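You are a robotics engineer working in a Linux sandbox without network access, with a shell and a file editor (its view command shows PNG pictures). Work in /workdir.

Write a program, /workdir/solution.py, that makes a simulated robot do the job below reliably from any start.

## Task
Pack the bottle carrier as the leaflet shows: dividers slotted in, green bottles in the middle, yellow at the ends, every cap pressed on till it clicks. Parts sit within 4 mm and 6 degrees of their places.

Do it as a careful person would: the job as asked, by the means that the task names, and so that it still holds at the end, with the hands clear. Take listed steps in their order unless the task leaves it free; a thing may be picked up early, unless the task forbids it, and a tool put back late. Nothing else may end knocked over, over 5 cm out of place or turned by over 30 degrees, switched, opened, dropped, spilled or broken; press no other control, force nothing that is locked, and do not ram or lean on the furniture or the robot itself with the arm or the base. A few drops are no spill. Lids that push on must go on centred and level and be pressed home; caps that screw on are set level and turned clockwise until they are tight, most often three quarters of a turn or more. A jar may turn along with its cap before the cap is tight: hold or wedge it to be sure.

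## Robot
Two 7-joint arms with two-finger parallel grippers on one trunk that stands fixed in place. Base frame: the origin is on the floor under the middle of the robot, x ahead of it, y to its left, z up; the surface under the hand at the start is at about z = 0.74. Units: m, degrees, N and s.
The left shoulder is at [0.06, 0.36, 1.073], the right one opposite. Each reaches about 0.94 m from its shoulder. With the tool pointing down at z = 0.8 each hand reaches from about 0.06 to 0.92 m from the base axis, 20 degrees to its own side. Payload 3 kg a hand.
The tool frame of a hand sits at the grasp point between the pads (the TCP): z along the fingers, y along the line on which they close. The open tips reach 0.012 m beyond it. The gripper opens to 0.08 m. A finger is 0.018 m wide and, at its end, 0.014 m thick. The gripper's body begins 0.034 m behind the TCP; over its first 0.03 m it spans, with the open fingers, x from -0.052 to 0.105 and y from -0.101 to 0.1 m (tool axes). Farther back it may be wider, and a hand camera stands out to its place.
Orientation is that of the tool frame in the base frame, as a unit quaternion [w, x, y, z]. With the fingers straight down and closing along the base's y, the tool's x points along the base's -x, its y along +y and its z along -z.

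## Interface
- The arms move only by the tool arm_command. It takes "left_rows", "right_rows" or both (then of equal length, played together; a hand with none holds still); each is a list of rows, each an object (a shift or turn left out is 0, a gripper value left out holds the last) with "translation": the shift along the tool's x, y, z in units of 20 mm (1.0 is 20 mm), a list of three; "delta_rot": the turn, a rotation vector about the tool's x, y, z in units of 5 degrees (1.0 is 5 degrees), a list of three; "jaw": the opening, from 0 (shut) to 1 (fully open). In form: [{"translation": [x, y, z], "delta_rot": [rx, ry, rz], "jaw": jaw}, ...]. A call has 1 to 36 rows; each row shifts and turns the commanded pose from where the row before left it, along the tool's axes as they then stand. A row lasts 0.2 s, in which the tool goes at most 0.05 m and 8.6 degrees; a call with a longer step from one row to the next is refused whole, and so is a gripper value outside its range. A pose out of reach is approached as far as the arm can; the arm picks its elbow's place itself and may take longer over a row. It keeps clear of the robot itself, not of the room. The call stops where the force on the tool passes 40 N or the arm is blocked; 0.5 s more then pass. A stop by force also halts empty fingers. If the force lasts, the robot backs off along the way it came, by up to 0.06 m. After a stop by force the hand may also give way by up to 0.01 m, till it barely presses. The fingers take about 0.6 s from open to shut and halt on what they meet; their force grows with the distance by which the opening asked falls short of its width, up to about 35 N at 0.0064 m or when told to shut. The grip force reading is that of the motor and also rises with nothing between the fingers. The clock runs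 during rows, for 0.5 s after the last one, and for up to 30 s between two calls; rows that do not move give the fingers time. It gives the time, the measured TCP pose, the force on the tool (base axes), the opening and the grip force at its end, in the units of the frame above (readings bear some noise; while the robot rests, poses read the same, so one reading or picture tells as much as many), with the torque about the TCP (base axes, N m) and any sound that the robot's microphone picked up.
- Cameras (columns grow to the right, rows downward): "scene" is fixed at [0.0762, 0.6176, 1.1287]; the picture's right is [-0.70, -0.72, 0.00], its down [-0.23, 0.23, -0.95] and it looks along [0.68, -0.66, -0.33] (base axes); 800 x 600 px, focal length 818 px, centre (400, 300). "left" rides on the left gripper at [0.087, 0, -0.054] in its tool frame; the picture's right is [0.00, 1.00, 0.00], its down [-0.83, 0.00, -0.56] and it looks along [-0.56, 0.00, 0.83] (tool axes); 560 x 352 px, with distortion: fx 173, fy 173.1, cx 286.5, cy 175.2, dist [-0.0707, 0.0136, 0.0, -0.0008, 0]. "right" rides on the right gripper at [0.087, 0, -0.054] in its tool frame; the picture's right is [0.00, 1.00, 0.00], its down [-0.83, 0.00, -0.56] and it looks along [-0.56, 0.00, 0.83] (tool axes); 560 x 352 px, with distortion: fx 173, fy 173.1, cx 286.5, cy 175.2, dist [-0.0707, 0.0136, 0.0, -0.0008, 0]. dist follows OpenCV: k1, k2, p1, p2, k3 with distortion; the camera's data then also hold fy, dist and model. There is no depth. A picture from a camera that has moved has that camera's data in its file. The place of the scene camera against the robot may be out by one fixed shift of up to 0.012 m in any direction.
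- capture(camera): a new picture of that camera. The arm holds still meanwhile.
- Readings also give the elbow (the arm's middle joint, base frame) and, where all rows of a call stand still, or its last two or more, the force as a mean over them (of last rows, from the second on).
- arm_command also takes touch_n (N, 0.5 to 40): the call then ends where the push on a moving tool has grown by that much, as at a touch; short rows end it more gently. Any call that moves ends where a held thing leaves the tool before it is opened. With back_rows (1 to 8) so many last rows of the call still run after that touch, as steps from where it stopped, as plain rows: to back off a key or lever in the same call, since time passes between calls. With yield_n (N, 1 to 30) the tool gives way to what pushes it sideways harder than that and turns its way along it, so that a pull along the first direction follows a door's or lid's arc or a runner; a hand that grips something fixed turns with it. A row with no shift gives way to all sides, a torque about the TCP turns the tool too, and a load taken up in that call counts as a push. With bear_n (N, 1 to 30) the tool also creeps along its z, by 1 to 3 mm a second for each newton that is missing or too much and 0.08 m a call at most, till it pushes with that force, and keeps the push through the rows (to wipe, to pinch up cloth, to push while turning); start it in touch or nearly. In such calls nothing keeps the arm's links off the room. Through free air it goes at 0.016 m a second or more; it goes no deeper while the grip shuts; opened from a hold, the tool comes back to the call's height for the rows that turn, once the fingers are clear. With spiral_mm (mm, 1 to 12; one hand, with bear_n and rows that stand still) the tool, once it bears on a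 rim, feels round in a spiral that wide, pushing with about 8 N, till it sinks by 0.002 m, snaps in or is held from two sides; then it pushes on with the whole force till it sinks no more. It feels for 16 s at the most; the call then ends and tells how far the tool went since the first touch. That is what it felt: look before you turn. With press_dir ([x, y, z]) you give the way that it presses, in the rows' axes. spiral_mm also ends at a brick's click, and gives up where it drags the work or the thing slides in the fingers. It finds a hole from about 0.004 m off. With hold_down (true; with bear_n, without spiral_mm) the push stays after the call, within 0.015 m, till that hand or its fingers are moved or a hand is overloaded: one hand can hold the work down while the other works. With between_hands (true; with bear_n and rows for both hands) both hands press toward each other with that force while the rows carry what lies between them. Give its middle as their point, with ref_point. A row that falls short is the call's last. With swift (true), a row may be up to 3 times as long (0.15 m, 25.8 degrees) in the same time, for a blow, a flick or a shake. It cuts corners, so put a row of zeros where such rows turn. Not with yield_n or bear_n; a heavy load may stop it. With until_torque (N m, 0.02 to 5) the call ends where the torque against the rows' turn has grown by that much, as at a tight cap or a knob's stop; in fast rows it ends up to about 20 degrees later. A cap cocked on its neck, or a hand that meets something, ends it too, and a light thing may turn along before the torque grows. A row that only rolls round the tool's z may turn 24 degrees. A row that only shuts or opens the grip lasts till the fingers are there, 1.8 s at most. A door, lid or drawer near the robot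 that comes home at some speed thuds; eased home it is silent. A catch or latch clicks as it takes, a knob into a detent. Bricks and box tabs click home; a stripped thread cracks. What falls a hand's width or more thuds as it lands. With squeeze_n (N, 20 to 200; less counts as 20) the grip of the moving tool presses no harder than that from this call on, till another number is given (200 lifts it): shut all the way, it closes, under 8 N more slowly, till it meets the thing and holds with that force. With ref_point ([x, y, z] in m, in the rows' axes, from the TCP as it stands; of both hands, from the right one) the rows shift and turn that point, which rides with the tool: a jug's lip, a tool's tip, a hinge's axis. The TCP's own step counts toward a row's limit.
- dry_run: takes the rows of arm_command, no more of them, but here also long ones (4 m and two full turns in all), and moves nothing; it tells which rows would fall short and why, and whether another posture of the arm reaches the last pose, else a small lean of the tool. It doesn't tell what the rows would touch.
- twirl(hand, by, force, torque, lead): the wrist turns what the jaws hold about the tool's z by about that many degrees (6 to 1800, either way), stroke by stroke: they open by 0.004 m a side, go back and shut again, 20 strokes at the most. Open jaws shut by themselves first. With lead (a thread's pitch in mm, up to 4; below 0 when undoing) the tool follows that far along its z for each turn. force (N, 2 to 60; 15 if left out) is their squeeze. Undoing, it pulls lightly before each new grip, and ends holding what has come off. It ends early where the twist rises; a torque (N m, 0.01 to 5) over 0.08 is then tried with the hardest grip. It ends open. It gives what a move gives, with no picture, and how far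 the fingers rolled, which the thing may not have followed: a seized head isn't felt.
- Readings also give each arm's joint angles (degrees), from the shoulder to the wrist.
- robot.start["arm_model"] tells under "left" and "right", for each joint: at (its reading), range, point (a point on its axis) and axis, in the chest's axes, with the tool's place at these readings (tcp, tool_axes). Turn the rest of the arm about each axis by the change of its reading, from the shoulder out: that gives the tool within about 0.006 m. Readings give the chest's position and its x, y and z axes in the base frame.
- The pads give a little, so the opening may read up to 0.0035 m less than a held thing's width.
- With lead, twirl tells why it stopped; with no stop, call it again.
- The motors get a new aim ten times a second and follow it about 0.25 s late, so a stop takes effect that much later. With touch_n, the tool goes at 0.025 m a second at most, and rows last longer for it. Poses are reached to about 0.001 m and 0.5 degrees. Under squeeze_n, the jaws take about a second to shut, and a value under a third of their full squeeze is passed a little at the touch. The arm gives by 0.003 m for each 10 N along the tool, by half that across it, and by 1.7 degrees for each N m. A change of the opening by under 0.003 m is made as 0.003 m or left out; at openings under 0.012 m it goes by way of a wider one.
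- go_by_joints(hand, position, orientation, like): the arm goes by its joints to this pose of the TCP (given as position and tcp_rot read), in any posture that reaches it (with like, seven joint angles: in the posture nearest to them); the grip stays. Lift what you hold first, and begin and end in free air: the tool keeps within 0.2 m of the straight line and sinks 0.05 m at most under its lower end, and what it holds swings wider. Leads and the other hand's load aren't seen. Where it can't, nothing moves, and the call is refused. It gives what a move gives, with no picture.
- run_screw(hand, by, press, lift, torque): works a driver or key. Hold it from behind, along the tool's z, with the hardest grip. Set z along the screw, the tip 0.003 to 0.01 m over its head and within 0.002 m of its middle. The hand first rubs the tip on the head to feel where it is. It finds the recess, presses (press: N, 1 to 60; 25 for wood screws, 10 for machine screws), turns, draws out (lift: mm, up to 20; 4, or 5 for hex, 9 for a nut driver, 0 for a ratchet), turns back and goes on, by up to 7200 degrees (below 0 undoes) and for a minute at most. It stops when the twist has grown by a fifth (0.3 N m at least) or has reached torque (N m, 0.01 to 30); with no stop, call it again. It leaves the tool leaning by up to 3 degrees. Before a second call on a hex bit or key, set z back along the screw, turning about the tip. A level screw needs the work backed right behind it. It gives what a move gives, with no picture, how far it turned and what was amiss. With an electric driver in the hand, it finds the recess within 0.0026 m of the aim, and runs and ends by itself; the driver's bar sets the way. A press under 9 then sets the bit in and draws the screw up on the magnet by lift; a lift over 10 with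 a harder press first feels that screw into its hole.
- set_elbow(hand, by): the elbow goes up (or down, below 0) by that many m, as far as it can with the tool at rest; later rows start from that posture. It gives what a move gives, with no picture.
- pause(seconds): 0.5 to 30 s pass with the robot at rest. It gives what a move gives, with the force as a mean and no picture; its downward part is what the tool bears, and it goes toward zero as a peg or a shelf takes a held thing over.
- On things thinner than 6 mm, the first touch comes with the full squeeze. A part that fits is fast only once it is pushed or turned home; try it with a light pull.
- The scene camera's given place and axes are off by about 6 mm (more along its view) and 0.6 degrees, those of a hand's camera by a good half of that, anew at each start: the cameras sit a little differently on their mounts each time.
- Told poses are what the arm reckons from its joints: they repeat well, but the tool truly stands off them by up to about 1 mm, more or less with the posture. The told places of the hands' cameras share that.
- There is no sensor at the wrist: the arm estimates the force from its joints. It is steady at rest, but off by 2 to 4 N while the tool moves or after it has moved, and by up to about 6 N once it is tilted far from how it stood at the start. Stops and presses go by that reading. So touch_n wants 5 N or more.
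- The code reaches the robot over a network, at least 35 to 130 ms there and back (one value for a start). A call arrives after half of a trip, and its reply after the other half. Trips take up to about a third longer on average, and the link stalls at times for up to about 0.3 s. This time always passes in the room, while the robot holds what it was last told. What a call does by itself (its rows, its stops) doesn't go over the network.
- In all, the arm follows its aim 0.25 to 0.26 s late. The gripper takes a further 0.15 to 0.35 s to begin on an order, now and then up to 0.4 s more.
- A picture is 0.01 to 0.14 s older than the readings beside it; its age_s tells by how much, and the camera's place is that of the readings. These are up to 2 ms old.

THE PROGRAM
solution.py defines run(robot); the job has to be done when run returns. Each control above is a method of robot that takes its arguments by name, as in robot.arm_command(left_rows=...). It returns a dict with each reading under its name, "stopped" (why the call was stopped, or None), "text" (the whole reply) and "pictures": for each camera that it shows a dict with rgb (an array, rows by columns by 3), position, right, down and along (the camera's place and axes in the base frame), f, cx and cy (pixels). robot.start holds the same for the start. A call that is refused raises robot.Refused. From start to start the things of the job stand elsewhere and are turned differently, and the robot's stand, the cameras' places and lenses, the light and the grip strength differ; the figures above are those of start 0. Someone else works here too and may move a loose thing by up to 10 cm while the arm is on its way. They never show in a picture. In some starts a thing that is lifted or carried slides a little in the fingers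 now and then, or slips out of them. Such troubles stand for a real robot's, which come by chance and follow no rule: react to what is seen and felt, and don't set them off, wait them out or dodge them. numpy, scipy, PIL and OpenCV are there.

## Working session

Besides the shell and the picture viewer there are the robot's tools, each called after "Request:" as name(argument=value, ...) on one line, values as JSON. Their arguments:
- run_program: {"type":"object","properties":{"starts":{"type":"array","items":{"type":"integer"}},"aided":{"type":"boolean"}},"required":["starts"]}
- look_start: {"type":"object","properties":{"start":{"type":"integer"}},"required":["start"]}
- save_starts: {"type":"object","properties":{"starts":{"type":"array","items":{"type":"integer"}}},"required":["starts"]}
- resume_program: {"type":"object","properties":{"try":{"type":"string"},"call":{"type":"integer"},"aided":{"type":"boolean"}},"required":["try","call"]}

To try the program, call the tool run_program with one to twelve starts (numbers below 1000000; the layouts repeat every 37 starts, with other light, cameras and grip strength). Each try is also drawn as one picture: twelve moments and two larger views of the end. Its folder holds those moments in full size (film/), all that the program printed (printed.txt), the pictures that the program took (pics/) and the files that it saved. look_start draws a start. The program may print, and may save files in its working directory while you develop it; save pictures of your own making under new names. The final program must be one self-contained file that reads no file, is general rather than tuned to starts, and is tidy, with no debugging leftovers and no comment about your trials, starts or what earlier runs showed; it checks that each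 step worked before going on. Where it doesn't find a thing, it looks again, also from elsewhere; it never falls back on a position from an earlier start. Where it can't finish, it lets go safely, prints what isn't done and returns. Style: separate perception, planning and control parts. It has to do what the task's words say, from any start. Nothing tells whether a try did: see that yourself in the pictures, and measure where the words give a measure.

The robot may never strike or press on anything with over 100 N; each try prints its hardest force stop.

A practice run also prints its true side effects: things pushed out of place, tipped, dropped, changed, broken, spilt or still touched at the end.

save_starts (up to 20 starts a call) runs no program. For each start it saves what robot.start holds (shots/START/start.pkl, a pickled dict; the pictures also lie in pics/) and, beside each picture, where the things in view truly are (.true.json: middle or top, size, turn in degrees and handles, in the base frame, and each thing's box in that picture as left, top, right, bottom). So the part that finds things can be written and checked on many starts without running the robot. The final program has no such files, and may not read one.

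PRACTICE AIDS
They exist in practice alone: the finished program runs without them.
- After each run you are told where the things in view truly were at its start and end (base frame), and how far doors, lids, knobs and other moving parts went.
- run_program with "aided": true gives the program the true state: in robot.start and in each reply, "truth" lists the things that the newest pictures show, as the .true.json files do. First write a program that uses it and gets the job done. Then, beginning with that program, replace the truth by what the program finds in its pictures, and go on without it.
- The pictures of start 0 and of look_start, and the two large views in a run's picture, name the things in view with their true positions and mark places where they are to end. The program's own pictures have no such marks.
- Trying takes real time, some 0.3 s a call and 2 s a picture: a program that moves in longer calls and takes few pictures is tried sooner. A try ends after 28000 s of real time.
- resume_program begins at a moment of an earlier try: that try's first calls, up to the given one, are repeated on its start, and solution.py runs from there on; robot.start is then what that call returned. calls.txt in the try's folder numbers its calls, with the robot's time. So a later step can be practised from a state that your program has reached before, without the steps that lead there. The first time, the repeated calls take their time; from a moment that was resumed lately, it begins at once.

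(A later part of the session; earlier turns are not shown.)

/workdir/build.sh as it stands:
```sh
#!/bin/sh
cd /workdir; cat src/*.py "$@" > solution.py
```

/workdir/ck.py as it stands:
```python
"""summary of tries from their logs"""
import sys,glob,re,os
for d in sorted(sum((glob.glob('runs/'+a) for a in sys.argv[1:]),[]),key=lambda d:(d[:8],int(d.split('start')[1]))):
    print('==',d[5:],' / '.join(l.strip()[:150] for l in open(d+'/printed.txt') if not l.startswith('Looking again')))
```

```bash
cd /workdir && ./build.sh && grep -n "!! call 350" -B12 -A22 runs/054_start15/log.txt | cut -c1-260; echo ......; grep -n "!! call 513" -B14 -A75 runs/054_start15/log.txt | grep -v "^.*  look .* j -\?[0-9]*$" | cut -c1-260
```

```text
258-    call 339 t=707.0 left {'touch_n': 30.0} at [600.4 -22.6 901.4] F [-1.1  0.8  2.8] w 0.0 ['heard: snap', "stopped in row 12 (left hand): touch snap
259-    push 30.0 left 2.4 side [ 3.3 -1. ]
260-take [call 340] opt(0.0,-1,yaw 30,lean 0) cap[ 632.7 -480.2]
261-  look 71 call 343 right [ 631.9 -479.7  923.6] yaw 30 j -27
262-      moved [15] bottle cap [598. -22. 919.]->[597. -21. 877.] tilt 0 yaw -81.0
263-    locate cap True sup 1.00 n 18 weak 1.00 v [ 0.5 -0.6] 
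264-  look 72 call 345 right [ 632.5 -480.4  802.9] yaw 30 j -25
265-    locate cap True sup 0.94 n 17 weak 0.94 v [0. 0.] 
266-    grip cap w 0.0289 at [ 632.8 -479.6  755. ] F 28.0
267-deliver [call 349] right seat:cap[-26. -78.]
268-put_cap_on [call 349] right seat:cap[-26. -78.] yaw 45 lean 0
269-    call 350 t=733.2 right {} at [ 616.  -335.3  925.6] F [ 1.1 -0.9  0. ] w 0.0 ['heard: thud', 'stopped in row 4 (right hand): the held thing left the tool thud
270:!! call 350 look 72 in put_cap_on: the cap slipped out of the right hand
271-survey [call 350]
272-  look 73 call 353 left [ 678.6   29.8 1019.1] yaw -0 j 32
273-  look 74 call 355 left [ 739.   200.3 1029.8] yaw -0 j 21
274-  look 75 call 357 left [ 700.   399.7 1029.6] yaw 0 j 10
275-  look 76 call 359 left [ 419.   329.9 1049.1] yaw 0 j 14
276-  look 77 call 362 right [ 680.2  -30.  1019.5] yaw 0 j 0
277-  look 78 call 364 right [ 739.9 -200.2 1029.8] yaw -0 j -13
278-  look 79 call 366 right [ 700.  -400.1 1030.1] yaw -0 j -31
279-  look 80 call 368 right [ 419.7 -330.9 1049.8] yaw 0 j -27
280-    carrier_in sup 0.92 n 125 weak 0.80 v [-0.1 -0.7  0.1] [ 623.1 -101.2] 0.0
281-    read_scene missing [] carrier [ 623.1 -101.2] rack [792. -55.] -4.0 cap[ 665.3 -340.6]<180 yaw -0> cap[640.6  73. ] cap[ 543.2 -300.1] cap[514.4  19.3] cap[394.7  94.3] cap[ 462.5 -317.7]
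282-take [call 368] opt(0.0,-1,yaw 45,lean 0) cap[ 462.5 -317.7]
283-  look 81 call 370 right [ 462.5 -317.7  924.9] yaw 45 j -24
284-    locate cap True sup 1.00 n 18 weak 1.00 v [ 0.7 -0.5] 
285-  look 82 call 372 right [ 463.7 -319.2  804.8] yaw 45 j -24
286-    locate cap True sup 0.94 n 17 weak 0.94 v [ 0.2 -0.2] 
287-    grip cap w 0.0289 at [ 463.4 -318.8  756. ] F 28.2
288-deliver [call 376] right seat:cap[-26. -78.]
289-put_cap_on [call 376] right seat:cap[-26. -78.] yaw 45 lean 0
290-  look 83 call 378 right [ 596.8 -179.   925.1] yaw 45 j -20
291-    measure_held cap sup 0.87 n 41 weak 0.60 v [ 0.8  0.1 -0.1  0.4] change(tool) [-0.9  0.1  0.1] turn [-0.   0.1  0. ] 
292-    locate_neck sup 0.71 n 12 weak 0.71 v [-0.6 -1.1] true-est [ 0.4  0.4 -0.5] dyaw 28.0
......
384-      moved [15] bottle cap [ 650. -178.  877.]->[598. -22. 877.] tilt 0 yaw -81.0
389-    carrier_in sup 0.92 n 125 weak 0.57 v [ 0.5 -0.2  0. ] [ 623.6 -101.4] 0.0
390-    read_scene missing [] carrier [ 623.6 -101.4] rack [795. -55.] -4.0 cap[ 630.9 -340.1]<90 yaw 2>
391-stand_up [call 507] cap[ 630.9 -340.1]<90 yaw 2>
393-    find_open_end 2 -> 3 []
395-    locate cap True sup 1.00 n 22 weak 1.00 v [0.7 1.6 0.2] 
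397-    locate cap False sup 0.18 n 4 weak 0.00 v [-0.1  4.8 -1.1] 
398:!! call 513 look 108 in stand_up: the cap is not where it was
399-survey [call 513]
403-      moved [12] bottle cap [650. -76. 877.]->[ 650. -127.  877.] tilt 0 yaw -168.0
404-      moved [13] bottle cap [ 650. -127.  877.]->[649. -23. 877.] tilt 0 yaw 10.0
405-      moved [14] bottle cap [649. -23. 877.]->[598. -22. 877.] tilt 0 yaw -81.0
406-      moved [15] bottle cap [598. -22. 877.]->[ 650. -178.  877.] tilt 0 yaw -169.0
408-      moved [12] bottle cap [ 650. -127.  877.]->[650. -76. 877.] tilt 0 yaw 66.0
409-      moved [13] bottle cap [649. -23. 877.]->[ 650. -127.  877.] tilt 0 yaw -168.0
410-      moved [14] bottle cap [598. -22. 877.]->[649. -23. 877.] tilt 0 yaw 10.0
411-      moved [15] bottle cap [ 650. -178.  877.]->[598. -22. 877.] tilt 0 yaw -81.0
416-    carrier_in sup 0.90 n 122 weak 0.50 v [ 0.1 -0.  -0. ] [ 623.7 -101.4] 0.0
417-    read_scene missing [] carrier [ 623.7 -101.4] rack [795. -55.] -4.0 cap[ 676.1 -259.1]<90 yaw 120>
418-stand_up [call 532] cap[ 676.1 -259.1]<90 yaw 120>
420-    find_open_end 120 -> 127 []
421-clear_away [call 534] ['cap[ 675.7 -256.9]<90 yaw 127>']
422-!! call 534 look 117 in clear_away: a part cannot be gripped where it is
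423-survey [call 534]
432-    carrier_in sup 0.92 n 126 weak 0.64 v [-0.2  0.2  0. ] [ 623.5 -101.3] 0.1
433-    read_scene missing [] carrier [ 623.5 -101.3] rack [795. -55.] -4.0 cap[ 676.2 -258.9]<90 yaw 120>
434-slide [call 552] slide(0.3,[17.8 36.9  0. ],[]) carrier[ 623.5 -101.3]
436-    locate green True sup 0.90 n 18 weak 1.00 v [0.3 1.9] true-est [ 0.2  0.4 -0.5] dyaw -11.1
437-    grip green w 0.0207 at [597.5 -73.7 880.3] F 27.2
439-      moved [0] long divider [ 624. -101.  772.]->[637. -66. 772.] tilt 0 yaw -91.0
440-      moved [1] short divider [ 624. -153.  772.]->[ 636. -119.  772.] tilt 0 yaw 179.0
441-      moved [2] short divider [624. -49. 772.]->[639. -15. 772.] tilt 0 yaw 179.0
442-      moved [3] short divider [ 624. -102.  772.]->[638. -66. 772.] tilt 0 yaw 179.0
443-      moved [4] refill bottle [650. -76. 813.]->[663. -42. 813.] tilt 0 yaw -98.0
444-      moved [5] refill bottle [598. -22. 813.]->[612.  14. 813.] tilt 0 yaw -122.0
445-      moved [6] refill bottle [649. -23. 813.]->[664.  11. 813.] tilt 0 yaw 23.0
446-      moved [7] refill bottle [598. -73. 813.]->[611. -42. 813.] tilt 0 yaw 80.0
447-      moved [8] refill bottle [ 598. -180.  813.]->[ 610. -144.  813.] tilt 0 yaw 117.0
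448-      moved [9] refill bottle [ 650. -127.  813.]->[663. -93. 813.] tilt 0 yaw 170.0
449-      moved [10] refill bottle [ 599. -129.  813.]->[611. -93. 813.] tilt 0 yaw -170.0
450-      moved [11] refill bottle [ 650. -178.  813.]->[ 662. -144.  813.] tilt 0 yaw -122.0
451-      moved [12] bottle cap [650. -76. 877.]->[663. -42. 877.] tilt 0 yaw 65.0
452-      moved [13] bottle cap [ 650. -127.  877.]->[663. -93. 877.] tilt 0 yaw -169.0
453-      moved [14] bottle cap [649. -23. 877.]->[664.  11. 877.] tilt 0 yaw 9.0
454-      moved [15] bottle cap [598. -22. 877.]->[612.  14. 877.] tilt 0 yaw -82.0
455-    carrier_in sup 0.60 n 3 weak 1.00 v [-3.6  0.5 -0. ] None
458-    carrier_in sup 0.78 n 51 weak 0.58 v [-5.1 -1.  -1.1] [636.2 -67.1] -1.1
459-stand_up [call 566] cap[ 676.2 -258.9]<90 yaw 120>
461-    find_open_end 120 -> 123 []
462-clear_away [call 568] ['cap[ 676.2 -257.4]<90 yaw 123>']
463-take [call 568] opt(0.2,-1,yaw 123,lean 0) cap[ 676.2 -257.4]<90 yaw 123>
465-    locate cap True sup 1.00 n 22 weak 1.00 v [ 0.7 -1.7  2.4] 
467-    locate cap True sup 0.78 n 31 weak 0.57 v [-0.6 -0.4 -0.7] 
468-    grip cap w 0.0282 at [ 677.2 -258.6  756.1] F 27.0
469-put_down [call 576] right ['cap[ 677.4 -259.2]<90 yaw 121>', 'cap[ 677.4 -259.2]<90 yaw 121>']
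470-    plan_parking opt(0.0,-1,yaw 45,lean 0)
471-    call 579 t=1215.0 right {'touch_n': 7.0} at [ 631.7 -379.5  756.1] F [ 0.4 -0.8  0.6] w 0.0282 ["stopped in row 13 (right hand): touch 
472-    push 7.0 left -0.0 side [-0.1  0.5]
```

View /workdir/runs/054_start15/film.png

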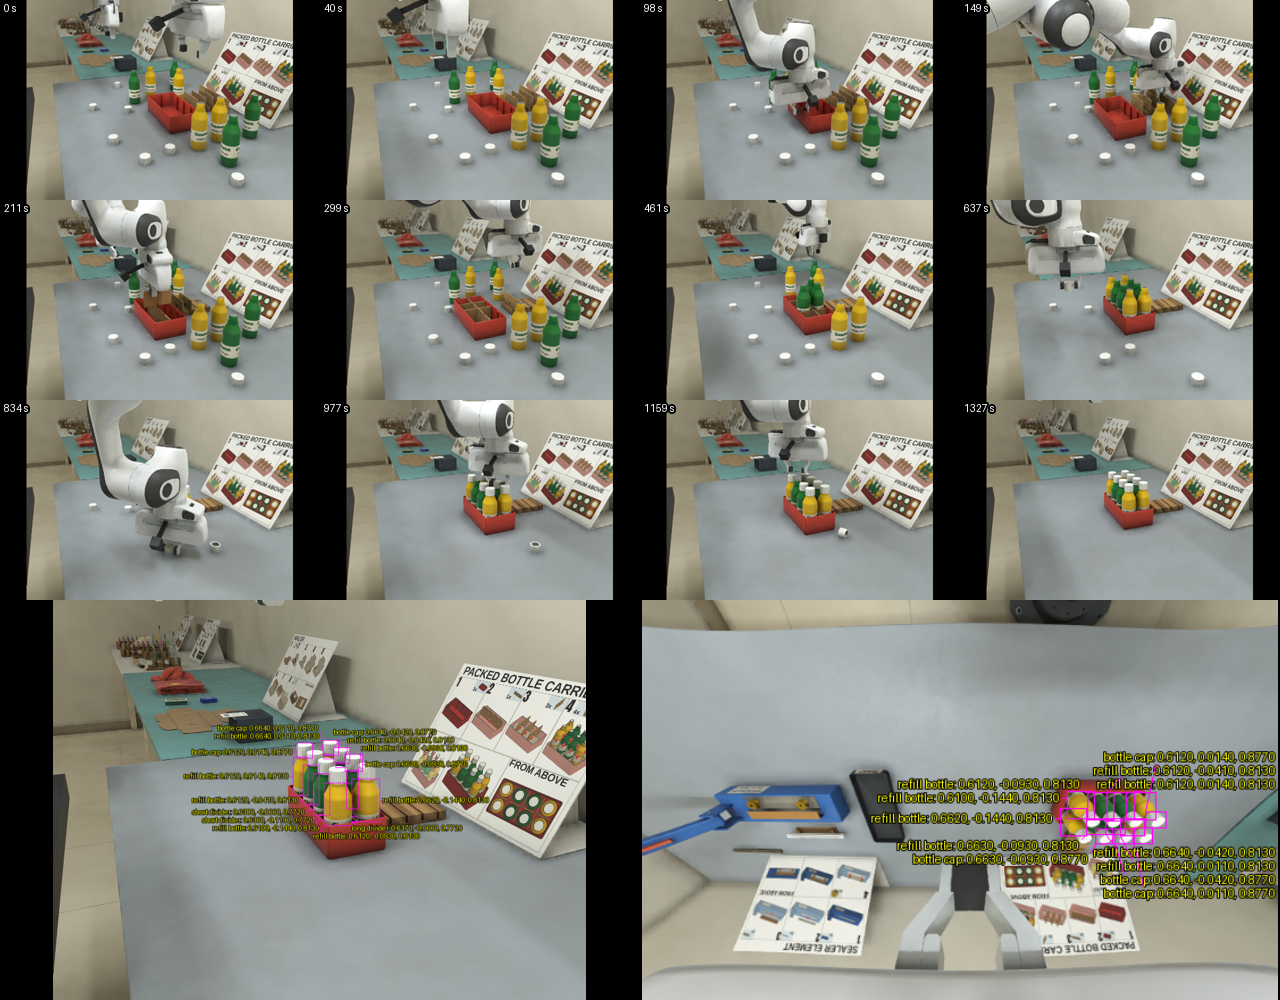

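```bash
cd /workdir && ./build.sh && rm -rf src_bak_055 && cp -r src src_bak_055 && md5sum solution.py && python3 -c "import solution" && python3 ck.py; grep -n "truth\|pickle\|open(" solution.py; sed -n 200,262p solution.py
```

```text
51e74210b023a87f80c338402aaf3176  solution.py
# Perception
# ======================================================================================

MOUNT = Pose(np.array([0.08665, 0.0, -0.0533]), turn(y=-34.19) @ turn(z=90.0))
MOUNT_SPREAD = (3.0, 3.0, 3.0, 0.6, 0.6, 0.6)
PAD_HALF_WIDTH, PAD_FRONT, PAD_BACK = 0.0084, 0.0101, -0.0052
PAD_THICKNESS_SIDE, PAD_THICKNESS_BACK = 0.0094, 0.0081
HIGHLIGHT_RANGE = 0.6          # how much brighter than the table full white is made to count, at the least

# Mixes of balanced red, green and blue in which a thing is brighter than what surrounds it.
CHANNELS = {"red": (1.0, -1.3, 0.3), "yellow": (0.0, 1.0, -1.0), "green": (-1.0, 1.0, 0.0),
            "brown": (0.0, 1.3, -1.5), "white": (0.0, 0.0, 1.0), "tinted": (0.0, 0.0, -1.0),
            "dark": (-0.33, -0.33, -0.33)}

Curve = namedtuple("Curve", "view channel points pixels normals usable")
Fit = namedtuple("Fit", "values support count weakest")    # weakest: the support of the worst curve


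def table_part(image):
    """Pixels of the part of a picture that mostly shows the table top."""
    return image[:210:3, ::3].reshape(-1, 3)


def restore_highlights(light, full):
    """Undo how white things fade and spread in an overexposed picture. The table's level is 1, the limit is full."""
    highlights = np.maximum(light - 1, 0)
    shrunk = cv2.erode(highlights, cv2.getStructuringElement(cv2.MORPH_CROSS, (3, 3)))
    glare, gain = 0.8 * float(ramp(full, 1.6, 1.2)), float(np.clip(HIGHLIGHT_RANGE / max(full - 1, 1e-3), 1, 7))
    return light - highlights + gain * (glare * shrunk + (1 - glare) * highlights)


class Camera:
    """What is learnt about a hand's camera: its true seat on its mount, and its colour cast."""

    def __init__(self, picture):
        self.mount = MOUNT
        table = np.median(table_part(picture["rgb"]), axis=0)
        self.cast = (table / table.mean()).astype(np.float32)


class View:
    """One picture, with the tool's place and opening when it was taken."""

    def __init__(self, camera, picture, position, opening):
        self.camera, self.picture, self.opening = camera, picture, opening
        u, _, vt = np.linalg.svd(np.column_stack([picture[k] for k in ("right", "down", "along")]))
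        self.tool = Pose(np.array(position, float), u @ vt @ MOUNT.axes.T)
        colour = picture["rgb"].astype(np.float32) / camera.cast
        table = table_part(colour)
        grey = table[np.ptp(table, axis=1) < 0.12 * table.max(axis=1)]
        level = np.float32(np.median(grey if len(grey) > 100 else table))
        self.colour = colour / level
        full = 255 / camera.cast[2] / level
        self._channels = {"white": restore_highlights(self.colour[..., 2], full)}
        self.burnt_out = np.float32((cv2.blur(picture["rgb"][..., 2], (3, 3)) > 248) & (full < 1.35))

    @property
    def eye(self):
        return self.tool * self.camera.mount

    def project(self, points):
        """Pixels of points of any leading shape; those behind or far beside the lens go off the picture."""
        local = self.eye.local(points)
```

Request:
run_program(starts=[5000,5003,5006,5009,5012,5015,5018,5021,5024,5027,5030,5033])

```text
start 5000: the program ran to its end; ended at 1195 s after 593 calls; force stops 0; side effects: none; picture: runs/055_start5000/film.png
truly, at the start (base frame, m): long divider middle [0.867, -0.002, 0.773], turned -90.0 degrees; short divider middle [0.765, -0.001, 0.773], turned -90.0 degrees; short divider middle [0.799, -0.001, 0.773], turned -90.0 degrees; short divider middle [0.833, -0.002, 0.773], turned -90.0 degrees; refill bottle middle [0.63, 0.163, 0.809], turned 129.0 degrees; refill bottle middle [0.797, 0.118, 0.809], turned -28.0 degrees; refill bottle middle [0.808, 0.204, 0.809], turned -27.0 degrees; refill bottle middle [0.753, 0.294, 0.809], turned 68.0 degrees; refill bottle middle [0.632, -0.157, 0.809], turned 99.0 degrees; refill bottle middle [0.781, -0.137, 0.809], turned 159.0 degrees; refill bottle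 middle [0.637, -0.328, 0.809], turned -163.0 degrees; refill bottle middle [0.681, -0.248, 0.809], turned -92.0 degrees; bottle cap middle [0.481, 0.029, 0.751], turned -25.0 degrees; bottle cap middle [0.529, 0.106, 0.751], turned -138.0 degrees; bottle cap middle [0.513, 0.182, 0.751], turned 127.0 degrees; bottle cap middle [0.562, 0.396, 0.751], turned 15.0 degrees
truly, at the end (base frame, m): long divider middle [0.608, 0.0, 0.772], turned -90.0 degrees; short divider middle [0.608, -0.053, 0.772], turned 0.0 degrees; short divider middle [0.607, 0.052, 0.772], turned 0.0 degrees; short divider middle [0.608, 0.0, 0.772], turned 0.0 degrees; refill bottle middle [0.634, 0.026, 0.813], turned 103.0 degrees; refill bottle middle [0.634, 0.079, 0.813], turned -88.0 degrees; refill bottle middle [0.58, 0.078, 0.813], turned -11.0 degrees; refill bottle middle [0.582, 0.026, 0.813], turned 67.0 degrees; refill bottle middle [0.635, -0.078, 0.813], turned 114.0 degrees; refill bottle middle [0.634, -0.028, 0.813], turned 149.0 degrees; refill bottle middle [0.582, -0.027, 0.813], turned -144.0 degrees; refill bottle middle [0.582, -0.079, 0.813], turned -107.0 degrees; bottle cap middle [0.634, 0.026, 0.877], turned -53.0 degrees; bottle cap middle [0.58, 0.078, 0.877], turned 88.0 degrees; bottle cap middle [0.634, 0.079, 0.877], turned 143.0 degrees; bottle cap middle [0.582, 0.026, 0.877], turned -164.0 degrees
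Looking again: the cap slipped out of the left hand.
The carrier is packed.

start 5003: the program ran to its end; ended at 933 s after 478 calls; force stops 0; side effects: none; picture: runs/055_start5003/film.png
truly, at the start (base frame, m): long divider middle [0.852, -0.05, 0.773], turned -77.0 degrees; short divider middle [0.753, -0.072, 0.773], turned -77.0 degrees; short divider middle [0.786, -0.065, 0.773], turned -77.0 degrees; short divider middle [0.819, -0.057, 0.773], turned -77.0 degrees; refill bottle middle [0.757, 0.106, 0.809], turned -63.0 degrees; refill bottle middle [0.783, 0.187, 0.809], turned -40.0 degrees; refill bottle middle [0.614, 0.316, 0.809], turned 22.0 degrees; refill bottle middle [0.751, 0.336, 0.809], turned 14.0 degrees; refill bottle middle [0.666, -0.176, 0.809], turned 75.0 degrees; refill bottle middle [0.765, -0.203, 0.809], turned 4.0 degrees; refill bottle middle [0.646, -0.316, 0.809], turned -160.0 degrees; refill bottle middle [0.812, -0.313, 0.809], turned -125.0 degrees; bottle cap middle [0.539, 0.004, 0.751], turned -170.0 degrees; bottle cap middle [0.526, 0.129, 0.751], turned 23.0 degrees; bottle cap middle [0.561, 0.239, 0.751], turned -118.0 degrees; bottle cap middle [0.382, 0.321, 0.751], turned -167.0 degrees
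truly, at the end (base frame, m): long divider middle [0.66, 0.0, 0.772], turned -90.0 degrees; short divider middle [0.66, -0.052, 0.772], turned -180.0 degrees; short divider middle [0.661, 0.052, 0.772], turned 0.0 degrees; short divider middle [0.661, 0.0, 0.772], turned -179.0 degrees; refill bottle middle [0.635, 0.025, 0.813], turned -47.0 degrees; refill bottle middle [0.633, 0.077, 0.813], turned -26.0 degrees; refill bottle middle [0.686, 0.079, 0.813], turned -7.0 degrees; refill bottle middle [0.686, 0.026, 0.813], turned 0.0 degrees; refill bottle middle [0.635, -0.079, 0.813], turned 75.0 degrees; refill bottle middle [0.634, -0.026, 0.813], turned 4.0 degrees; refill bottle middle [0.686, -0.026, 0.813], turned -160.0 degrees; refill bottle middle [0.686, -0.078, 0.813], turned -124.0 degrees; bottle cap middle [0.635, 0.025, 0.877], turned 145.0 degrees; bottle cap middle [0.686, 0.026, 0.877], turned 24.0 degrees; bottle cap middle [0.686, 0.079, 0.877], turned -103.0 degrees; bottle cap middle [0.633, 0.077, 0.877], turned -166.0 degrees
The carrier is packed.

start 5006: the program ran to its end; ended at 905 s after 490 calls; force stops 0; side effects: none; picture: runs/055_start5006/film.png
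truly, at the start (base frame, m): long divider middle [0.839, 0.095, 0.773], turned -89.0 degrees; short divider middle [0.737, 0.093, 0.773], turned -89.0 degrees; short divider middle [0.771, 0.094, 0.773], turned -89.0 degrees; short divider middle [0.805, 0.094, 0.773], turned -89.0 degrees; refill bottle middle [0.667, 0.305, 0.809], turned -107.0 degrees; refill bottle middle [0.817, 0.302, 0.809], turned -43.0 degrees; refill bottle middle [0.643, 0.398, 0.809], turned 8.0 degrees; refill bottle middle [0.776, 0.431, 0.809], turned 53.0 degrees; refill bottle middle [0.784, -0.001, 0.809], turned 104.0 degrees; refill bottle middle [0.681, -0.1, 0.809], turned 165.0 degrees; refill bottle middle [0.683, -0.208, 0.809], turned -177.0 degrees; refill bottle middle [0.819, -0.184, 0.809], turned -114.0 degrees; bottle cap middle [0.474, 0.151, 0.751], turned -113.0 degrees; bottle cap middle [0.414, 0.174, 0.751], turned 119.0 degrees; bottle cap middle [0.562, 0.267, 0.751], turned -131.0 degrees; bottle cap middle [0.537, 0.428, 0.751], turned -179.0 degrees
truly, at the end (base frame, m): long divider middle [0.621, 0.071, 0.772], turned -90.0 degrees; short divider middle [0.621, 0.019, 0.772], turned 0.0 degrees; short divider middle [0.622, 0.123, 0.772], turned 0.0 degrees; short divider middle [0.622, 0.071, 0.772], turned 0.0 degrees; refill bottle middle [0.647, 0.098, 0.813], turned -122.0 degrees; refill bottle middle [0.596, 0.149, 0.813], turned -43.0 degrees; refill bottle middle [0.648, 0.148, 0.813], turned -7.0 degrees; refill bottle middle [0.596, 0.098, 0.813], turned 53.0 degrees; refill bottle middle [0.647, -0.008, 0.813], turned -107.0 degrees; refill bottle middle [0.646, 0.046, 0.813], turned 135.0 degrees; refill bottle middle [0.596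, 0.044, 0.813], turned -162.0 degrees; refill bottle middle [0.596, -0.007, 0.813], turned -39.0 degrees; bottle cap middle [0.647, 0.098, 0.877], turned -143.0 degrees; bottle cap middle [0.648, 0.148, 0.877], turned 149.0 degrees; bottle cap middle [0.646, 0.046, 0.877], turned -86.0 degrees; bottle cap middle [0.596, 0.149, 0.877], turned 165.0 degrees
Looking again: the cap is not where it was.
Looking again: a part cannot be gripped where it is.
The carrier is packed.

start 5009: the program ran to its end; ended at 1521 s after 768 calls; force stops 0; side effects: none; picture: runs/055_start5009/film.png
truly, at the start (base frame, m): long divider middle [0.843, -0.029, 0.773], turned -103.0 degrees; short divider middle [0.743, -0.006, 0.773], turned -103.0 degrees; short divider middle [0.776, -0.014, 0.773], turned -103.0 degrees; short divider middle [0.81, -0.022, 0.773], turned -103.0 degrees; refill bottle middle [0.668, 0.144, 0.809], turned -78.0 degrees; refill bottle middle [0.826, 0.126, 0.809], turned -70.0 degrees; refill bottle middle [0.653, 0.242, 0.809], turned 13.0 degrees; refill bottle middle [0.728, 0.253, 0.809], turned 71.0 degrees; refill bottle middle [0.665, -0.208, 0.809], turned 82.0 degrees; refill bottle middle [0.762, -0.244, 0.809], turned 161.0 degrees; refill bottle middle [0.688, -0.33, 0.809], turned -178.0 degrees; refill bottle middle [0.806, -0.345, 0.809], turned -120.0 degrees; bottle cap middle [0.46, 0.084, 0.751], turned -76.0 degrees; bottle cap middle [0.517, 0.008, 0.751], turned 6.0 degrees; bottle cap middle [0.541, 0.216, 0.751], turned 98.0 degrees; bottle cap middle [0.634, 0.355, 0.751], turned 134.0 degrees
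truly, at the end (base frame, m): long divider middle [0.624, -0.031, 0.772], turned -90.0 degrees; short divider middle [0.625, 0.021, 0.772], turned 180.0 degrees; short divider middle [0.625, -0.031, 0.772], turned 180.0 degrees; refill bottle middle [0.599, -0.005, 0.813], turned -106.0 degrees; refill bottle middle [0.599, 0.046, 0.813], turned -99.0 degrees; refill bottle middle [0.65, 0.046, 0.813], turned 14.0 degrees; refill bottle middle [0.65, -0.004, 0.813], turned 87.0 degrees; refill bottle middle [0.65, -0.109, 0.813], turned 97.0 degrees; refill bottle middle [0.598, -0.057, 0.813], turned 152.0 degrees; refill bottle middle [0.651, -0.058, 0.813], turned -148.0 degrees; refill bottle middle [0.599, -0.109, 0.813], turned -121.0 degrees; bottle cap middle [0.65, 0.046, 0.877], turned -166.0 degrees; bottle cap middle [0.598, -0.057, 0.877], turned -126.0 degrees; bottle cap middle [0.599, 0.046, 0.877], turned 112.0 degrees; bottle cap middle [0.599, -0.005, 0.877], turned -45.0 degrees; bottle cap middle [0.65, -0.109, 0.877], turned 175.0 degrees
Looking again: the cap slipped out of the left hand.
Looking again: the green bottle slipped out of the right hand.
Looking again: the cap slipped out of the left hand.
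Looking again: the cap slipped out of the right hand.
Looking again: the cap is not where it was.
Looking again: the cap is not where it was.
The carrier is packed.

start 5012: the program ran to its end; ended at 999 s after 496 calls; force stops 0; side effects: none; picture: runs/055_start5012/film.png
truly, at the start (base frame, m): long divider middle [0.851, 0.0, 0.773], turned -86.0 degrees; short divider middle [0.749, -0.006, 0.773], turned -86.0 degrees; short divider middle [0.783, -0.004, 0.773], turned -86.0 degrees; short divider middle [0.817, -0.002, 0.773], turned -86.0 degrees; refill bottle middle [0.675, 0.214, 0.809], turned -114.0 degrees; refill bottle middle [0.808, 0.159, 0.809], turned -6.0 degrees; refill bottle middle [0.668, 0.317, 0.809], turned -10.0 degrees; refill bottle middle [0.753, 0.231, 0.809], turned 23.0 degrees; refill bottle middle [0.776, -0.122, 0.809], turned 112.0 degrees; refill bottle middle [0.829, -0.2, 0.809], turned 135.0 degrees; refill bottle middle [0.701, -0.192, 0.809], turned -160.0 degrees; refill bottle middle [0.855, -0.287, 0.809], turned -118.0 degrees; bottle cap middle [0.602, 0.202, 0.751], turned -167.0 degrees; bottle cap middle [0.466, 0.087, 0.751], turned 107.0 degrees; bottle cap middle [0.533, 0.235, 0.751], turned -96.0 degrees; bottle cap middle [0.478, 0.351, 0.751], turned 121.0 degrees
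truly, at the end (base frame, m): long divider middle [0.625, 0.001, 0.772], turned -90.0 degrees; short divider middle [0.625, -0.051, 0.772], turned 180.0 degrees; short divider middle [0.625, 0.053, 0.772], turned 0.0 degrees; short divider middle [0.625, 0.0, 0.772], turned 180.0 degrees; refill bottle middle [0.601, 0.027, 0.813], turned -114.0 degrees; refill bottle middle [0.652, 0.077, 0.813], turned -35.0 degrees; refill bottle middle [0.599, 0.079, 0.813], turned -40.0 degrees; refill bottle middle [0.651, 0.029, 0.813], turned 38.0 degrees; refill bottle middle [0.651, -0.078, 0.813], turned 112.0 degrees; refill bottle middle [0.598, -0.026, 0.813], turned 164.0 degrees; refill bottle middle [0.652, -0.026, 0.813], turned -145.0 degrees; refill bottle middle [0.599, -0.077, 0.813], turned -74.0 degrees; bottle cap middle [0.601, 0.027, 0.877], turned -137.0 degrees; bottle cap middle [0.651, 0.029, 0.877], turned 91.0 degrees; bottle cap middle [0.599, 0.079, 0.877], turned -80.0 degrees; bottle cap middle [0.652, 0.077, 0.877], turned 122.0 degrees
The carrier is packed.

start 5015: the program ran to its end; ended at 956 s after 483 calls; force stops 0; side effects: none; picture: runs/055_start5015/film.png
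truly, at the start (base frame, m): long divider middle [0.841, 0.082, 0.773], turned -97.0 degrees; short divider middle [0.74, 0.094, 0.773], turned -97.0 degrees; short divider middle [0.774, 0.09, 0.773], turned -97.0 degrees; short divider middle [0.808, 0.086, 0.773], turned -97.0 degrees; refill bottle middle [0.653, 0.296, 0.809], turned -101.0 degrees; refill bottle middle [0.799, 0.297, 0.809], turned -46.0 degrees; refill bottle middle [0.671, 0.411, 0.809], turned -8.0 degrees; refill bottle middle [0.789, 0.378, 0.809], turned 67.0 degrees; refill bottle middle [0.664, -0.097, 0.809], turned 69.0 degrees; refill bottle middle [0.747, -0.013, 0.809], turned 149.0 degrees; refill bottle middle [0.774, -0.107, 0.809], turned -155.0 degrees; refill bottle middle [0.639, -0.233, 0.809], turned -104.0 degrees; bottle cap middle [0.53, 0.268, 0.751], turned 80.0 degrees; bottle cap middle [0.48, 0.282, 0.751], turned -100.0 degrees; bottle cap middle [0.609, 0.391, 0.751], turned -26.0 degrees; bottle cap middle [0.422, 0.382, 0.751], turned 90.0 degrees
truly, at the end (base frame, m): long divider middle [0.642, 0.065, 0.772], turned -90.0 degrees; short divider middle [0.642, 0.013, 0.772], turned 0.0 degrees; short divider middle [0.643, 0.117, 0.772], turned 0.0 degrees; short divider middle [0.642, 0.064, 0.772], turned 1.0 degrees; refill bottle middle [0.616, 0.091, 0.813], turned -100.0 degrees; refill bottle middle [0.616, 0.142, 0.813], turned -46.0 degrees; refill bottle middle [0.668, 0.143, 0.813], turned -23.0 degrees; refill bottle middle [0.668, 0.091, 0.813], turned 23.0 degrees; refill bottle middle [0.67, -0.014, 0.813], turned 40.0 degrees; refill bottle middle [0.669, 0.039, 0.813], turned 164.0 degrees; refill bottle middle [0.618, 0.038,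 0.813], turned -125.0 degrees; refill bottle middle [0.616, -0.015, 0.813], turned -104.0 degrees; bottle cap middle [0.616, 0.091, 0.877], turned 96.0 degrees; bottle cap middle [0.668, 0.091, 0.877], turned -99.0 degrees; bottle cap middle [0.668, 0.143, 0.877], turned -26.0 degrees; bottle cap middle [0.616, 0.142, 0.877], turned 1.0 degrees
The carrier is packed.

start 5018: the program ran to its end; ended at 1077 s after 568 calls; force stops 0; side effects: none; picture: runs/055_start5018/film.png
truly, at the start (base frame, m): long divider middle [0.847, -0.059, 0.773], turned -88.0 degrees; short divider middle [0.745, -0.063, 0.773], turned -88.0 degrees; short divider middle [0.779, -0.062, 0.773], turned -88.0 degrees; short divider middle [0.813, -0.061, 0.773], turned -88.0 degrees; refill bottle middle [0.643, 0.119, 0.809], turned -96.0 degrees; refill bottle middle [0.83, 0.086, 0.809], turned -12.0 degrees; refill bottle middle [0.658, 0.22, 0.809], turned 20.0 degrees; refill bottle middle [0.722, 0.118, 0.809], turned 70.0 degrees; refill bottle middle [0.686, -0.279, 0.809], turned 100.0 degrees; refill bottle middle [0.776, -0.202, 0.809], turned 114.0 degrees; refill bottle middle [0.787, -0.296, 0.809], turned -145.0 degrees; refill bottle middle [0.654, -0.408, 0.809], turned -94.0 degrees; bottle cap middle [0.459, -0.044, 0.751], turned 121.0 degrees; bottle cap middle [0.571, 0.062, 0.751], turned 47.0 degrees; bottle cap middle [0.453, 0.182, 0.751], turned -97.0 degrees; bottle cap middle [0.495, 0.232, 0.751], turned -159.0 degrees
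truly, at the end (base frame, m): long divider middle [0.623, -0.1, 0.772], turned -90.0 degrees; short divider middle [0.624, -0.152, 0.772], turned -179.0 degrees; short divider middle [0.623, -0.048, 0.772], turned 180.0 degrees; refill bottle middle [0.598, -0.073, 0.813], turned -81.0 degrees; refill bottle middle [0.598, -0.021, 0.813], turned 123.0 degrees; refill bottle middle [0.649, -0.022, 0.813], turned 20.0 degrees; refill bottle middle [0.648, -0.073, 0.813], turned 40.0 degrees; refill bottle middle [0.649, -0.176, 0.813], turned 82.0 degrees; refill bottle middle [0.597, -0.127, 0.813], turned 129.0 degrees; refill bottle middle [0.649, -0.126, 0.813], turned -149.0 degrees; refill bottle middle [0.598, -0.179, 0.813], turned -79.0 degrees; bottle cap middle [0.649, -0.126, 0.877], turned 151.0 degrees; bottle cap middle [0.648, -0.073, 0.877], turned 93.0 degrees; bottle cap middle [0.649, -0.022, 0.877], turned -66.0 degrees; bottle cap middle [0.598, -0.021, 0.877], turned 126.0 degrees; bottle cap middle [0.597, -0.127, 0.877], turned -25.0 degrees
Looking again: the yellow bottle slipped out of the right hand.
Looking again: the cap slipped out of the right hand.
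Looking again: the cap is not where it was.
Looking again: the cap slipped out of the right hand.
The carrier is packed.

start 5021: the program ran to its end; ended at 1074 s after 555 calls; force stops 0; side effects: none; picture: runs/055_start5021/film.png
truly, at the start (base frame, m): long divider middle [0.838, 0.006, 0.773], turned -99.0 degrees; short divider middle [0.737, 0.021, 0.773], turned -99.0 degrees; short divider middle [0.77, 0.016, 0.773], turned -99.0 degrees; short divider middle [0.804, 0.011, 0.773], turned -99.0 degrees; refill bottle middle [0.749, 0.114, 0.809], turned -86.0 degrees; refill bottle middle [0.731, 0.206, 0.809], turned -31.0 degrees; refill bottle middle [0.667, 0.288, 0.809], turned 6.0 degrees; refill bottle middle [0.641, 0.17, 0.809], turned 71.0 degrees; refill bottle middle [0.645, -0.166, 0.809], turned 80.0 degrees; refill bottle middle [0.786, -0.177, 0.809], turned 121.0 degrees; refill bottle middle [0.676, -0.29, 0.809], turned -147.0 degrees; refill bottle middle [0.839, -0.3, 0.809], turned -122.0 degrees; bottle cap middle [0.461, 0.083, 0.751], turned -17.0 degrees; bottle cap middle [0.527, 0.168, 0.751], turned -140.0 degrees; bottle cap middle [0.519, 0.242, 0.751], turned 18.0 degrees; bottle cap middle [0.458, 0.301, 0.751], turned -153.0 degrees
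truly, at the end (base frame, m): long divider middle [0.607, 0.0, 0.772], turned -89.0 degrees; short divider middle [0.607, -0.051, 0.772], turned -180.0 degrees; short divider middle [0.606, 0.052, 0.772], turned -180.0 degrees; short divider middle [0.607, 0.001, 0.772], turned -180.0 degrees; refill bottle middle [0.58, 0.027, 0.813], turned -67.0 degrees; refill bottle middle [0.631, 0.08, 0.813], turned -31.0 degrees; refill bottle middle [0.58, 0.079, 0.813], turned 6.0 degrees; refill bottle middle [0.632, 0.027, 0.813], turned 42.0 degrees; refill bottle middle [0.583, -0.078, 0.813], turned 110.0 degrees; refill bottle middle [0.633, -0.025, 0.813], turned 106.0 degrees; refill bottle middle [0.581, -0.026, 0.813], turned -102.0 degrees; refill bottle middle [0.634, -0.079, 0.813], turned -77.0 degrees; bottle cap middle [0.58, 0.079, 0.877], turned -123.0 degrees; bottle cap middle [0.632, 0.027, 0.877], turned -124.0 degrees; bottle cap middle [0.58, 0.027, 0.877], turned 17.0 degrees; bottle cap middle [0.631, 0.08, 0.877], turned -138.0 degrees
Looking again: the cap slipped out of the left hand.
Looking again: the cap is not where it was.
The carrier is packed.

start 5024: the program ran to its end; ended at 892 s after 463 calls; force stops 0; side effects: none; picture: runs/055_start5024/film.png
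truly, at the start (base frame, m): long divider middle [0.853, 0.107, 0.773], turned -96.0 degrees; short divider middle [0.751, 0.117, 0.773], turned -96.0 degrees; short divider middle [0.785, 0.113, 0.773], turned -96.0 degrees; short divider middle [0.819, 0.11, 0.773], turned -96.0 degrees; refill bottle middle [0.682, 0.31, 0.809], turned -60.0 degrees; refill bottle middle [0.813, 0.287, 0.809], turned -68.0 degrees; refill bottle middle [0.65, 0.426, 0.809], turned 29.0 degrees; refill bottle middle [0.771, 0.409, 0.809], turned 81.0 degrees; refill bottle middle [0.682, -0.084, 0.809], turned 75.0 degrees; refill bottle middle [0.812, -0.102, 0.809], turned 158.0 degrees; refill bottle middle [0.683, -0.17, 0.809], turned 179.0 degrees; refill bottle middle [0.76, -0.197, 0.809], turned -130.0 degrees; bottle cap middle [0.476, 0.276, 0.751], turned -40.0 degrees; bottle cap middle [0.549, 0.276, 0.751], turned 26.0 degrees; bottle cap middle [0.549, 0.406, 0.751], turned 55.0 degrees; bottle cap middle [0.494, 0.497, 0.751], turned 49.0 degrees
truly, at the end (base frame, m): long divider middle [0.643, 0.064, 0.772], turned -90.0 degrees; short divider middle [0.643, 0.012, 0.772], turned -1.0 degrees; short divider middle [0.644, 0.116, 0.772], turned 0.0 degrees; short divider middle [0.643, 0.063, 0.772], turned 0.0 degrees; refill bottle middle [0.669, 0.091, 0.813], turned -60.0 degrees; refill bottle middle [0.67, 0.142, 0.813], turned -67.0 degrees; refill bottle middle [0.619, 0.142, 0.813], turned 14.0 degrees; refill bottle middle [0.617, 0.089, 0.813], turned 51.0 degrees; refill bottle middle [0.67, -0.014, 0.813], turned 46.0 degrees; refill bottle middle [0.616, 0.038, 0.813], turned -172.0 degrees; refill bottle middle [0.671, 0.036, 0.813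], turned -151.0 degrees; refill bottle middle [0.616, -0.015, 0.813], turned -115.0 degrees; bottle cap middle [0.67, 0.142, 0.877], turned -115.0 degrees; bottle cap middle [0.617, 0.089, 0.877], turned 41.0 degrees; bottle cap middle [0.669, 0.091, 0.877], turned 54.0 degrees; bottle cap middle [0.619, 0.142, 0.877], turned 34.0 degrees
The carrier is packed.

start 5027: the program ran to its end; ended at 1002 s after 516 calls; force stops 0; side effects: none; picture: runs/055_start5027/film.png
truly, at the start (base frame, m): long divider middle [0.852, 0.037, 0.773], turned -84.0 degrees; short divider middle [0.751, 0.027, 0.773], turned -84.0 degrees; short divider middle [0.785, 0.03, 0.773], turned -84.0 degrees; short divider middle [0.819, 0.034, 0.773], turned -84.0 degrees; refill bottle middle [0.628, 0.217, 0.809], turned -83.0 degrees; refill bottle middle [0.802, 0.193, 0.809], turned -27.0 degrees; refill bottle middle [0.704, 0.188, 0.809], turned -20.0 degrees; refill bottle middle [0.662, 0.326, 0.809], turned 28.0 degrees; refill bottle middle [0.657, -0.17, 0.809], turned 74.0 degrees; refill bottle middle [0.764, -0.139, 0.809], turned -29.0 degrees; refill bottle middle [0.68, -0.257, 0.809], turned -159.0 degrees; refill bottle middle [0.85, -0.275, 0.809], turned -147.0 degrees; bottle cap middle [0.412, 0.061, 0.751], turned -145.0 degrees; bottle cap middle [0.555, 0.112, 0.751], turned 3.0 degrees; bottle cap middle [0.529, 0.285, 0.751], turned -63.0 degrees; bottle cap middle [0.54, 0.403, 0.751], turned -3.0 degrees
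truly, at the end (base frame, m): long divider middle [0.622, 0.0, 0.772], turned -90.0 degrees; short divider middle [0.622, -0.051, 0.772], turned 1.0 degrees; short divider middle [0.622, 0.052, 0.772], turned 0.0 degrees; short divider middle [0.622, 0.001, 0.772], turned 0.0 degrees; refill bottle middle [0.648, 0.026, 0.813], turned -98.0 degrees; refill bottle middle [0.595, 0.078, 0.813], turned -12.0 degrees; refill bottle middle [0.646, 0.077, 0.813], turned -19.0 degrees; refill bottle middle [0.597, 0.026, 0.813], turned 28.0 degrees; refill bottle middle [0.648, -0.078, 0.813], turned 74.0 degrees; refill bottle middle [0.597, -0.027, 0.813], turned 5.0 degrees; refill bottle middle [0.647, -0.025, 0.813], turned -174.0 degrees; refill bottle middle [0.596, -0.078, 0.813], turned -120.0 degrees; bottle cap middle [0.597, 0.026, 0.877], turned -99.0 degrees; bottle cap middle [0.646, 0.077, 0.877], turned 49.0 degrees; bottle cap middle [0.648, 0.026, 0.877], turned -48.0 degrees; bottle cap middle [0.595, 0.078, 0.877], turned -1.0 degrees
Looking again: the yellow bottle slipped out of the right hand.
The carrier is packed.

start 5030: the program ran to its end; ended at 1047 s after 520 calls; force stops 0; side effects: none; picture: runs/055_start5030/film.png
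truly, at the start (base frame, m): long divider middle [0.844, -0.048, 0.773], turned -101.0 degrees; short divider middle [0.744, -0.028, 0.773], turned -101.0 degrees; short divider middle [0.778, -0.035, 0.773], turned -101.0 degrees; short divider middle [0.811, -0.041, 0.773], turned -101.0 degrees; refill bottle middle [0.808, 0.099, 0.809], turned -98.0 degrees; refill bottle middle [0.634, 0.193, 0.809], turned -44.0 degrees; refill bottle middle [0.661, 0.322, 0.809], turned -15.0 degrees; refill bottle middle [0.801, 0.322, 0.809], turned 87.0 degrees; refill bottle middle [0.597, -0.172, 0.809], turned -74.0 degrees; refill bottle middle [0.69, -0.186, 0.809], turned 133.0 degrees; refill bottle middle [0.78, -0.174, 0.809], turned 176.0 degrees; refill bottle middle [0.833, -0.302, 0.809], turned -143.0 degrees; bottle cap middle [0.501, 0.026, 0.751], turned 105.0 degrees; bottle cap middle [0.422, 0.158, 0.751], turned -35.0 degrees; bottle cap middle [0.451, 0.219, 0.751], turned 6.0 degrees; bottle cap middle [0.575, 0.381, 0.751], turned 65.0 degrees
truly, at the end (base frame, m): long divider middle [0.625, 0.0, 0.772], turned -90.0 degrees; short divider middle [0.625, -0.051, 0.772], turned -180.0 degrees; short divider middle [0.625, 0.053, 0.772], turned 0.0 degrees; short divider middle [0.625, 0.0, 0.772], turned -180.0 degrees; refill bottle middle [0.598, 0.026, 0.813], turned -127.0 degrees; refill bottle middle [0.652, 0.08, 0.813], turned -75.0 degrees; refill bottle middle [0.6, 0.079, 0.813], turned -19.0 degrees; refill bottle middle [0.651, 0.028, 0.813], turned 73.0 degrees; refill bottle middle [0.601, -0.077, 0.813], turned -74.0 degrees; refill bottle middle [0.6, -0.026, 0.813], turned 134.0 degrees; refill bottle middle [0.652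, -0.026, 0.813], turned 161.0 degrees; refill bottle middle [0.651, -0.078, 0.813], turned -98.0 degrees; bottle cap middle [0.598, 0.026, 0.877], turned 61.0 degrees; bottle cap middle [0.652, 0.08, 0.877], turned -4.0 degrees; bottle cap middle [0.651, 0.028, 0.877], turned 21.0 degrees; bottle cap middle [0.6, 0.079, 0.877], turned 65.0 degrees
Looking again: the yellow bottle slipped out of the left hand.
The carrier is packed.

start 5033: the program ran to its end; ended at 956 s after 487 calls; force stops 0; side effects: none; picture: runs/055_start5033/film.png
truly, at the start (base frame, m): long divider middle [0.846, -0.032, 0.773], turned -91.0 degrees; short divider middle [0.744, -0.029, 0.773], turned -91.0 degrees; short divider middle [0.778, -0.03, 0.773], turned -91.0 degrees; short divider middle [0.812, -0.031, 0.773], turned -91.0 degrees; refill bottle middle [0.68, 0.212, 0.809], turned 120.0 degrees; refill bottle middle [0.753, 0.11, 0.809], turned -54.0 degrees; refill bottle middle [0.679, 0.328, 0.809], turned 11.0 degrees; refill bottle middle [0.781, 0.319, 0.809], turned 74.0 degrees; refill bottle middle [0.651, -0.185, 0.809], turned 105.0 degrees; refill bottle middle [0.731, -0.179, 0.809], turned 149.0 degrees; refill bottle middle [0.67, -0.324, 0.809], turned -171.0 degrees; refill bottle middle [0.837, -0.188, 0.809], turned -104.0 degrees; bottle cap middle [0.418, 0.046, 0.751], turned -67.0 degrees; bottle cap middle [0.527, 0.166, 0.751], turned -153.0 degrees; bottle cap middle [0.541, 0.26, 0.751], turned 128.0 degrees; bottle cap middle [0.416, 0.316, 0.751], turned 46.0 degrees
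truly, at the end (base frame, m): long divider middle [0.624, -0.001, 0.772], turned -90.0 degrees; short divider middle [0.624, -0.053, 0.772], turned 0.0 degrees; short divider middle [0.624, 0.05, 0.772], turned -180.0 degrees; short divider middle [0.624, -0.001, 0.772], turned 180.0 degrees; refill bottle middle [0.65, 0.025, 0.813], turned 106.0 degrees; refill bottle middle [0.597, 0.077, 0.813], turned -39.0 degrees; refill bottle middle [0.65, 0.078, 0.813], turned -3.0 degrees; refill bottle middle [0.598, 0.025, 0.813], turned 74.0 degrees; refill bottle middle [0.6, -0.079, 0.813], turned 105.0 degrees; refill bottle middle [0.599, -0.027, 0.813], turned 180.0 degrees; refill bottle middle [0.649, -0.027, 0.813], turned -171.0 degrees; refill bottle middle [0.651, -0.078, 0.813], turned -74.0 degrees; bottle cap middle [0.598, 0.025, 0.877], turned -21.0 degrees; bottle cap middle [0.65, 0.025, 0.877], turned -123.0 degrees; bottle cap middle [0.65, 0.078, 0.877], turned 144.0 degrees; bottle cap middle [0.597, 0.077, 0.877], turned -44.0 degrees
The carrier is packed.
```

```bash
cd /workdir && md5sum solution.py runs/055_start50*/solution.py | cut -c1-32 | sort | uniq -c && cat sheet.py && python3 sheet.py '055_start50[01]*' tmp/end055a.png && python3 sheet.py '055_start50[23]*' tmp/end055b.png; ls runs | tail -12; cat runs/055_start50*/printed.txt | sed 's/left\|right/X/; s/green\|yellow/_/' | sort | uniq -c; grep -l slipped runs/055_start50*/printed.txt | wc -l
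```

```text
     13 51e74210b023a87f80c338402aaf3176
"""end pictures of several tries on one sheet: the last film frame and the program's last picture"""
import sys,glob,cv2,numpy as np
rows=[]
for d in sorted(glob.glob('runs/'+sys.argv[1])):
    a=cv2.imread(sorted(glob.glob(d+'/film/*.png'))[-1])
    hsv=cv2.cvtColor(a,cv2.COLOR_BGR2HSV); m=((hsv[...,0]<6)|(hsv[...,0]>175))&(hsv[...,1]>150)&(hsv[...,2]>70)
    n,lab,st,c=cv2.connectedComponentsWithStats(m.astype(np.uint8)); k=1+st[1:,4].argmax(); x,y=c[k].astype(int)
    a=cv2.resize(np.pad(a,((100,100),(100,100),(0,0)))[y+5:y+155,x+15:x+185],(340,300),interpolation=cv2.INTER_CUBIC)
    b=cv2.imread(sorted(glob.glob(d+'/pics/*.png'),key=lambda p:int(p.split('/')[-1].split('_')[0]))[-2])
    b=cv2.resize(b[20:230,165:405],(340,300),interpolation=cv2.INTER_CUBIC)
    cv2.putText(a,d.split('_')[-1],(5,22),0,0.7,(255,255,255),2); rows.append(np.hstack([a,b]))
rows+=[0*rows[0]]*(len(rows)%2)
cv2.imwrite(sys.argv[2],np.vstack([np.hstack(rows[i:i+2]) for i in range(0,len(rows),2)]))
055_start5000
055_start5003
055_start5006
055_start5009
055_start5012
055_start5015
055_start5018
055_start5021
055_start5024
055_start5027
055_start5030
055_start5033
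      1 Looking again: a part cannot be gripped where it is.
      4 Looking again: the _ bottle slipped out of the X hand.
      5 Looking again: the cap is not where it was.
      7 Looking again: the cap slipped out of the X hand.
     12 The carrier is packed.
6
```

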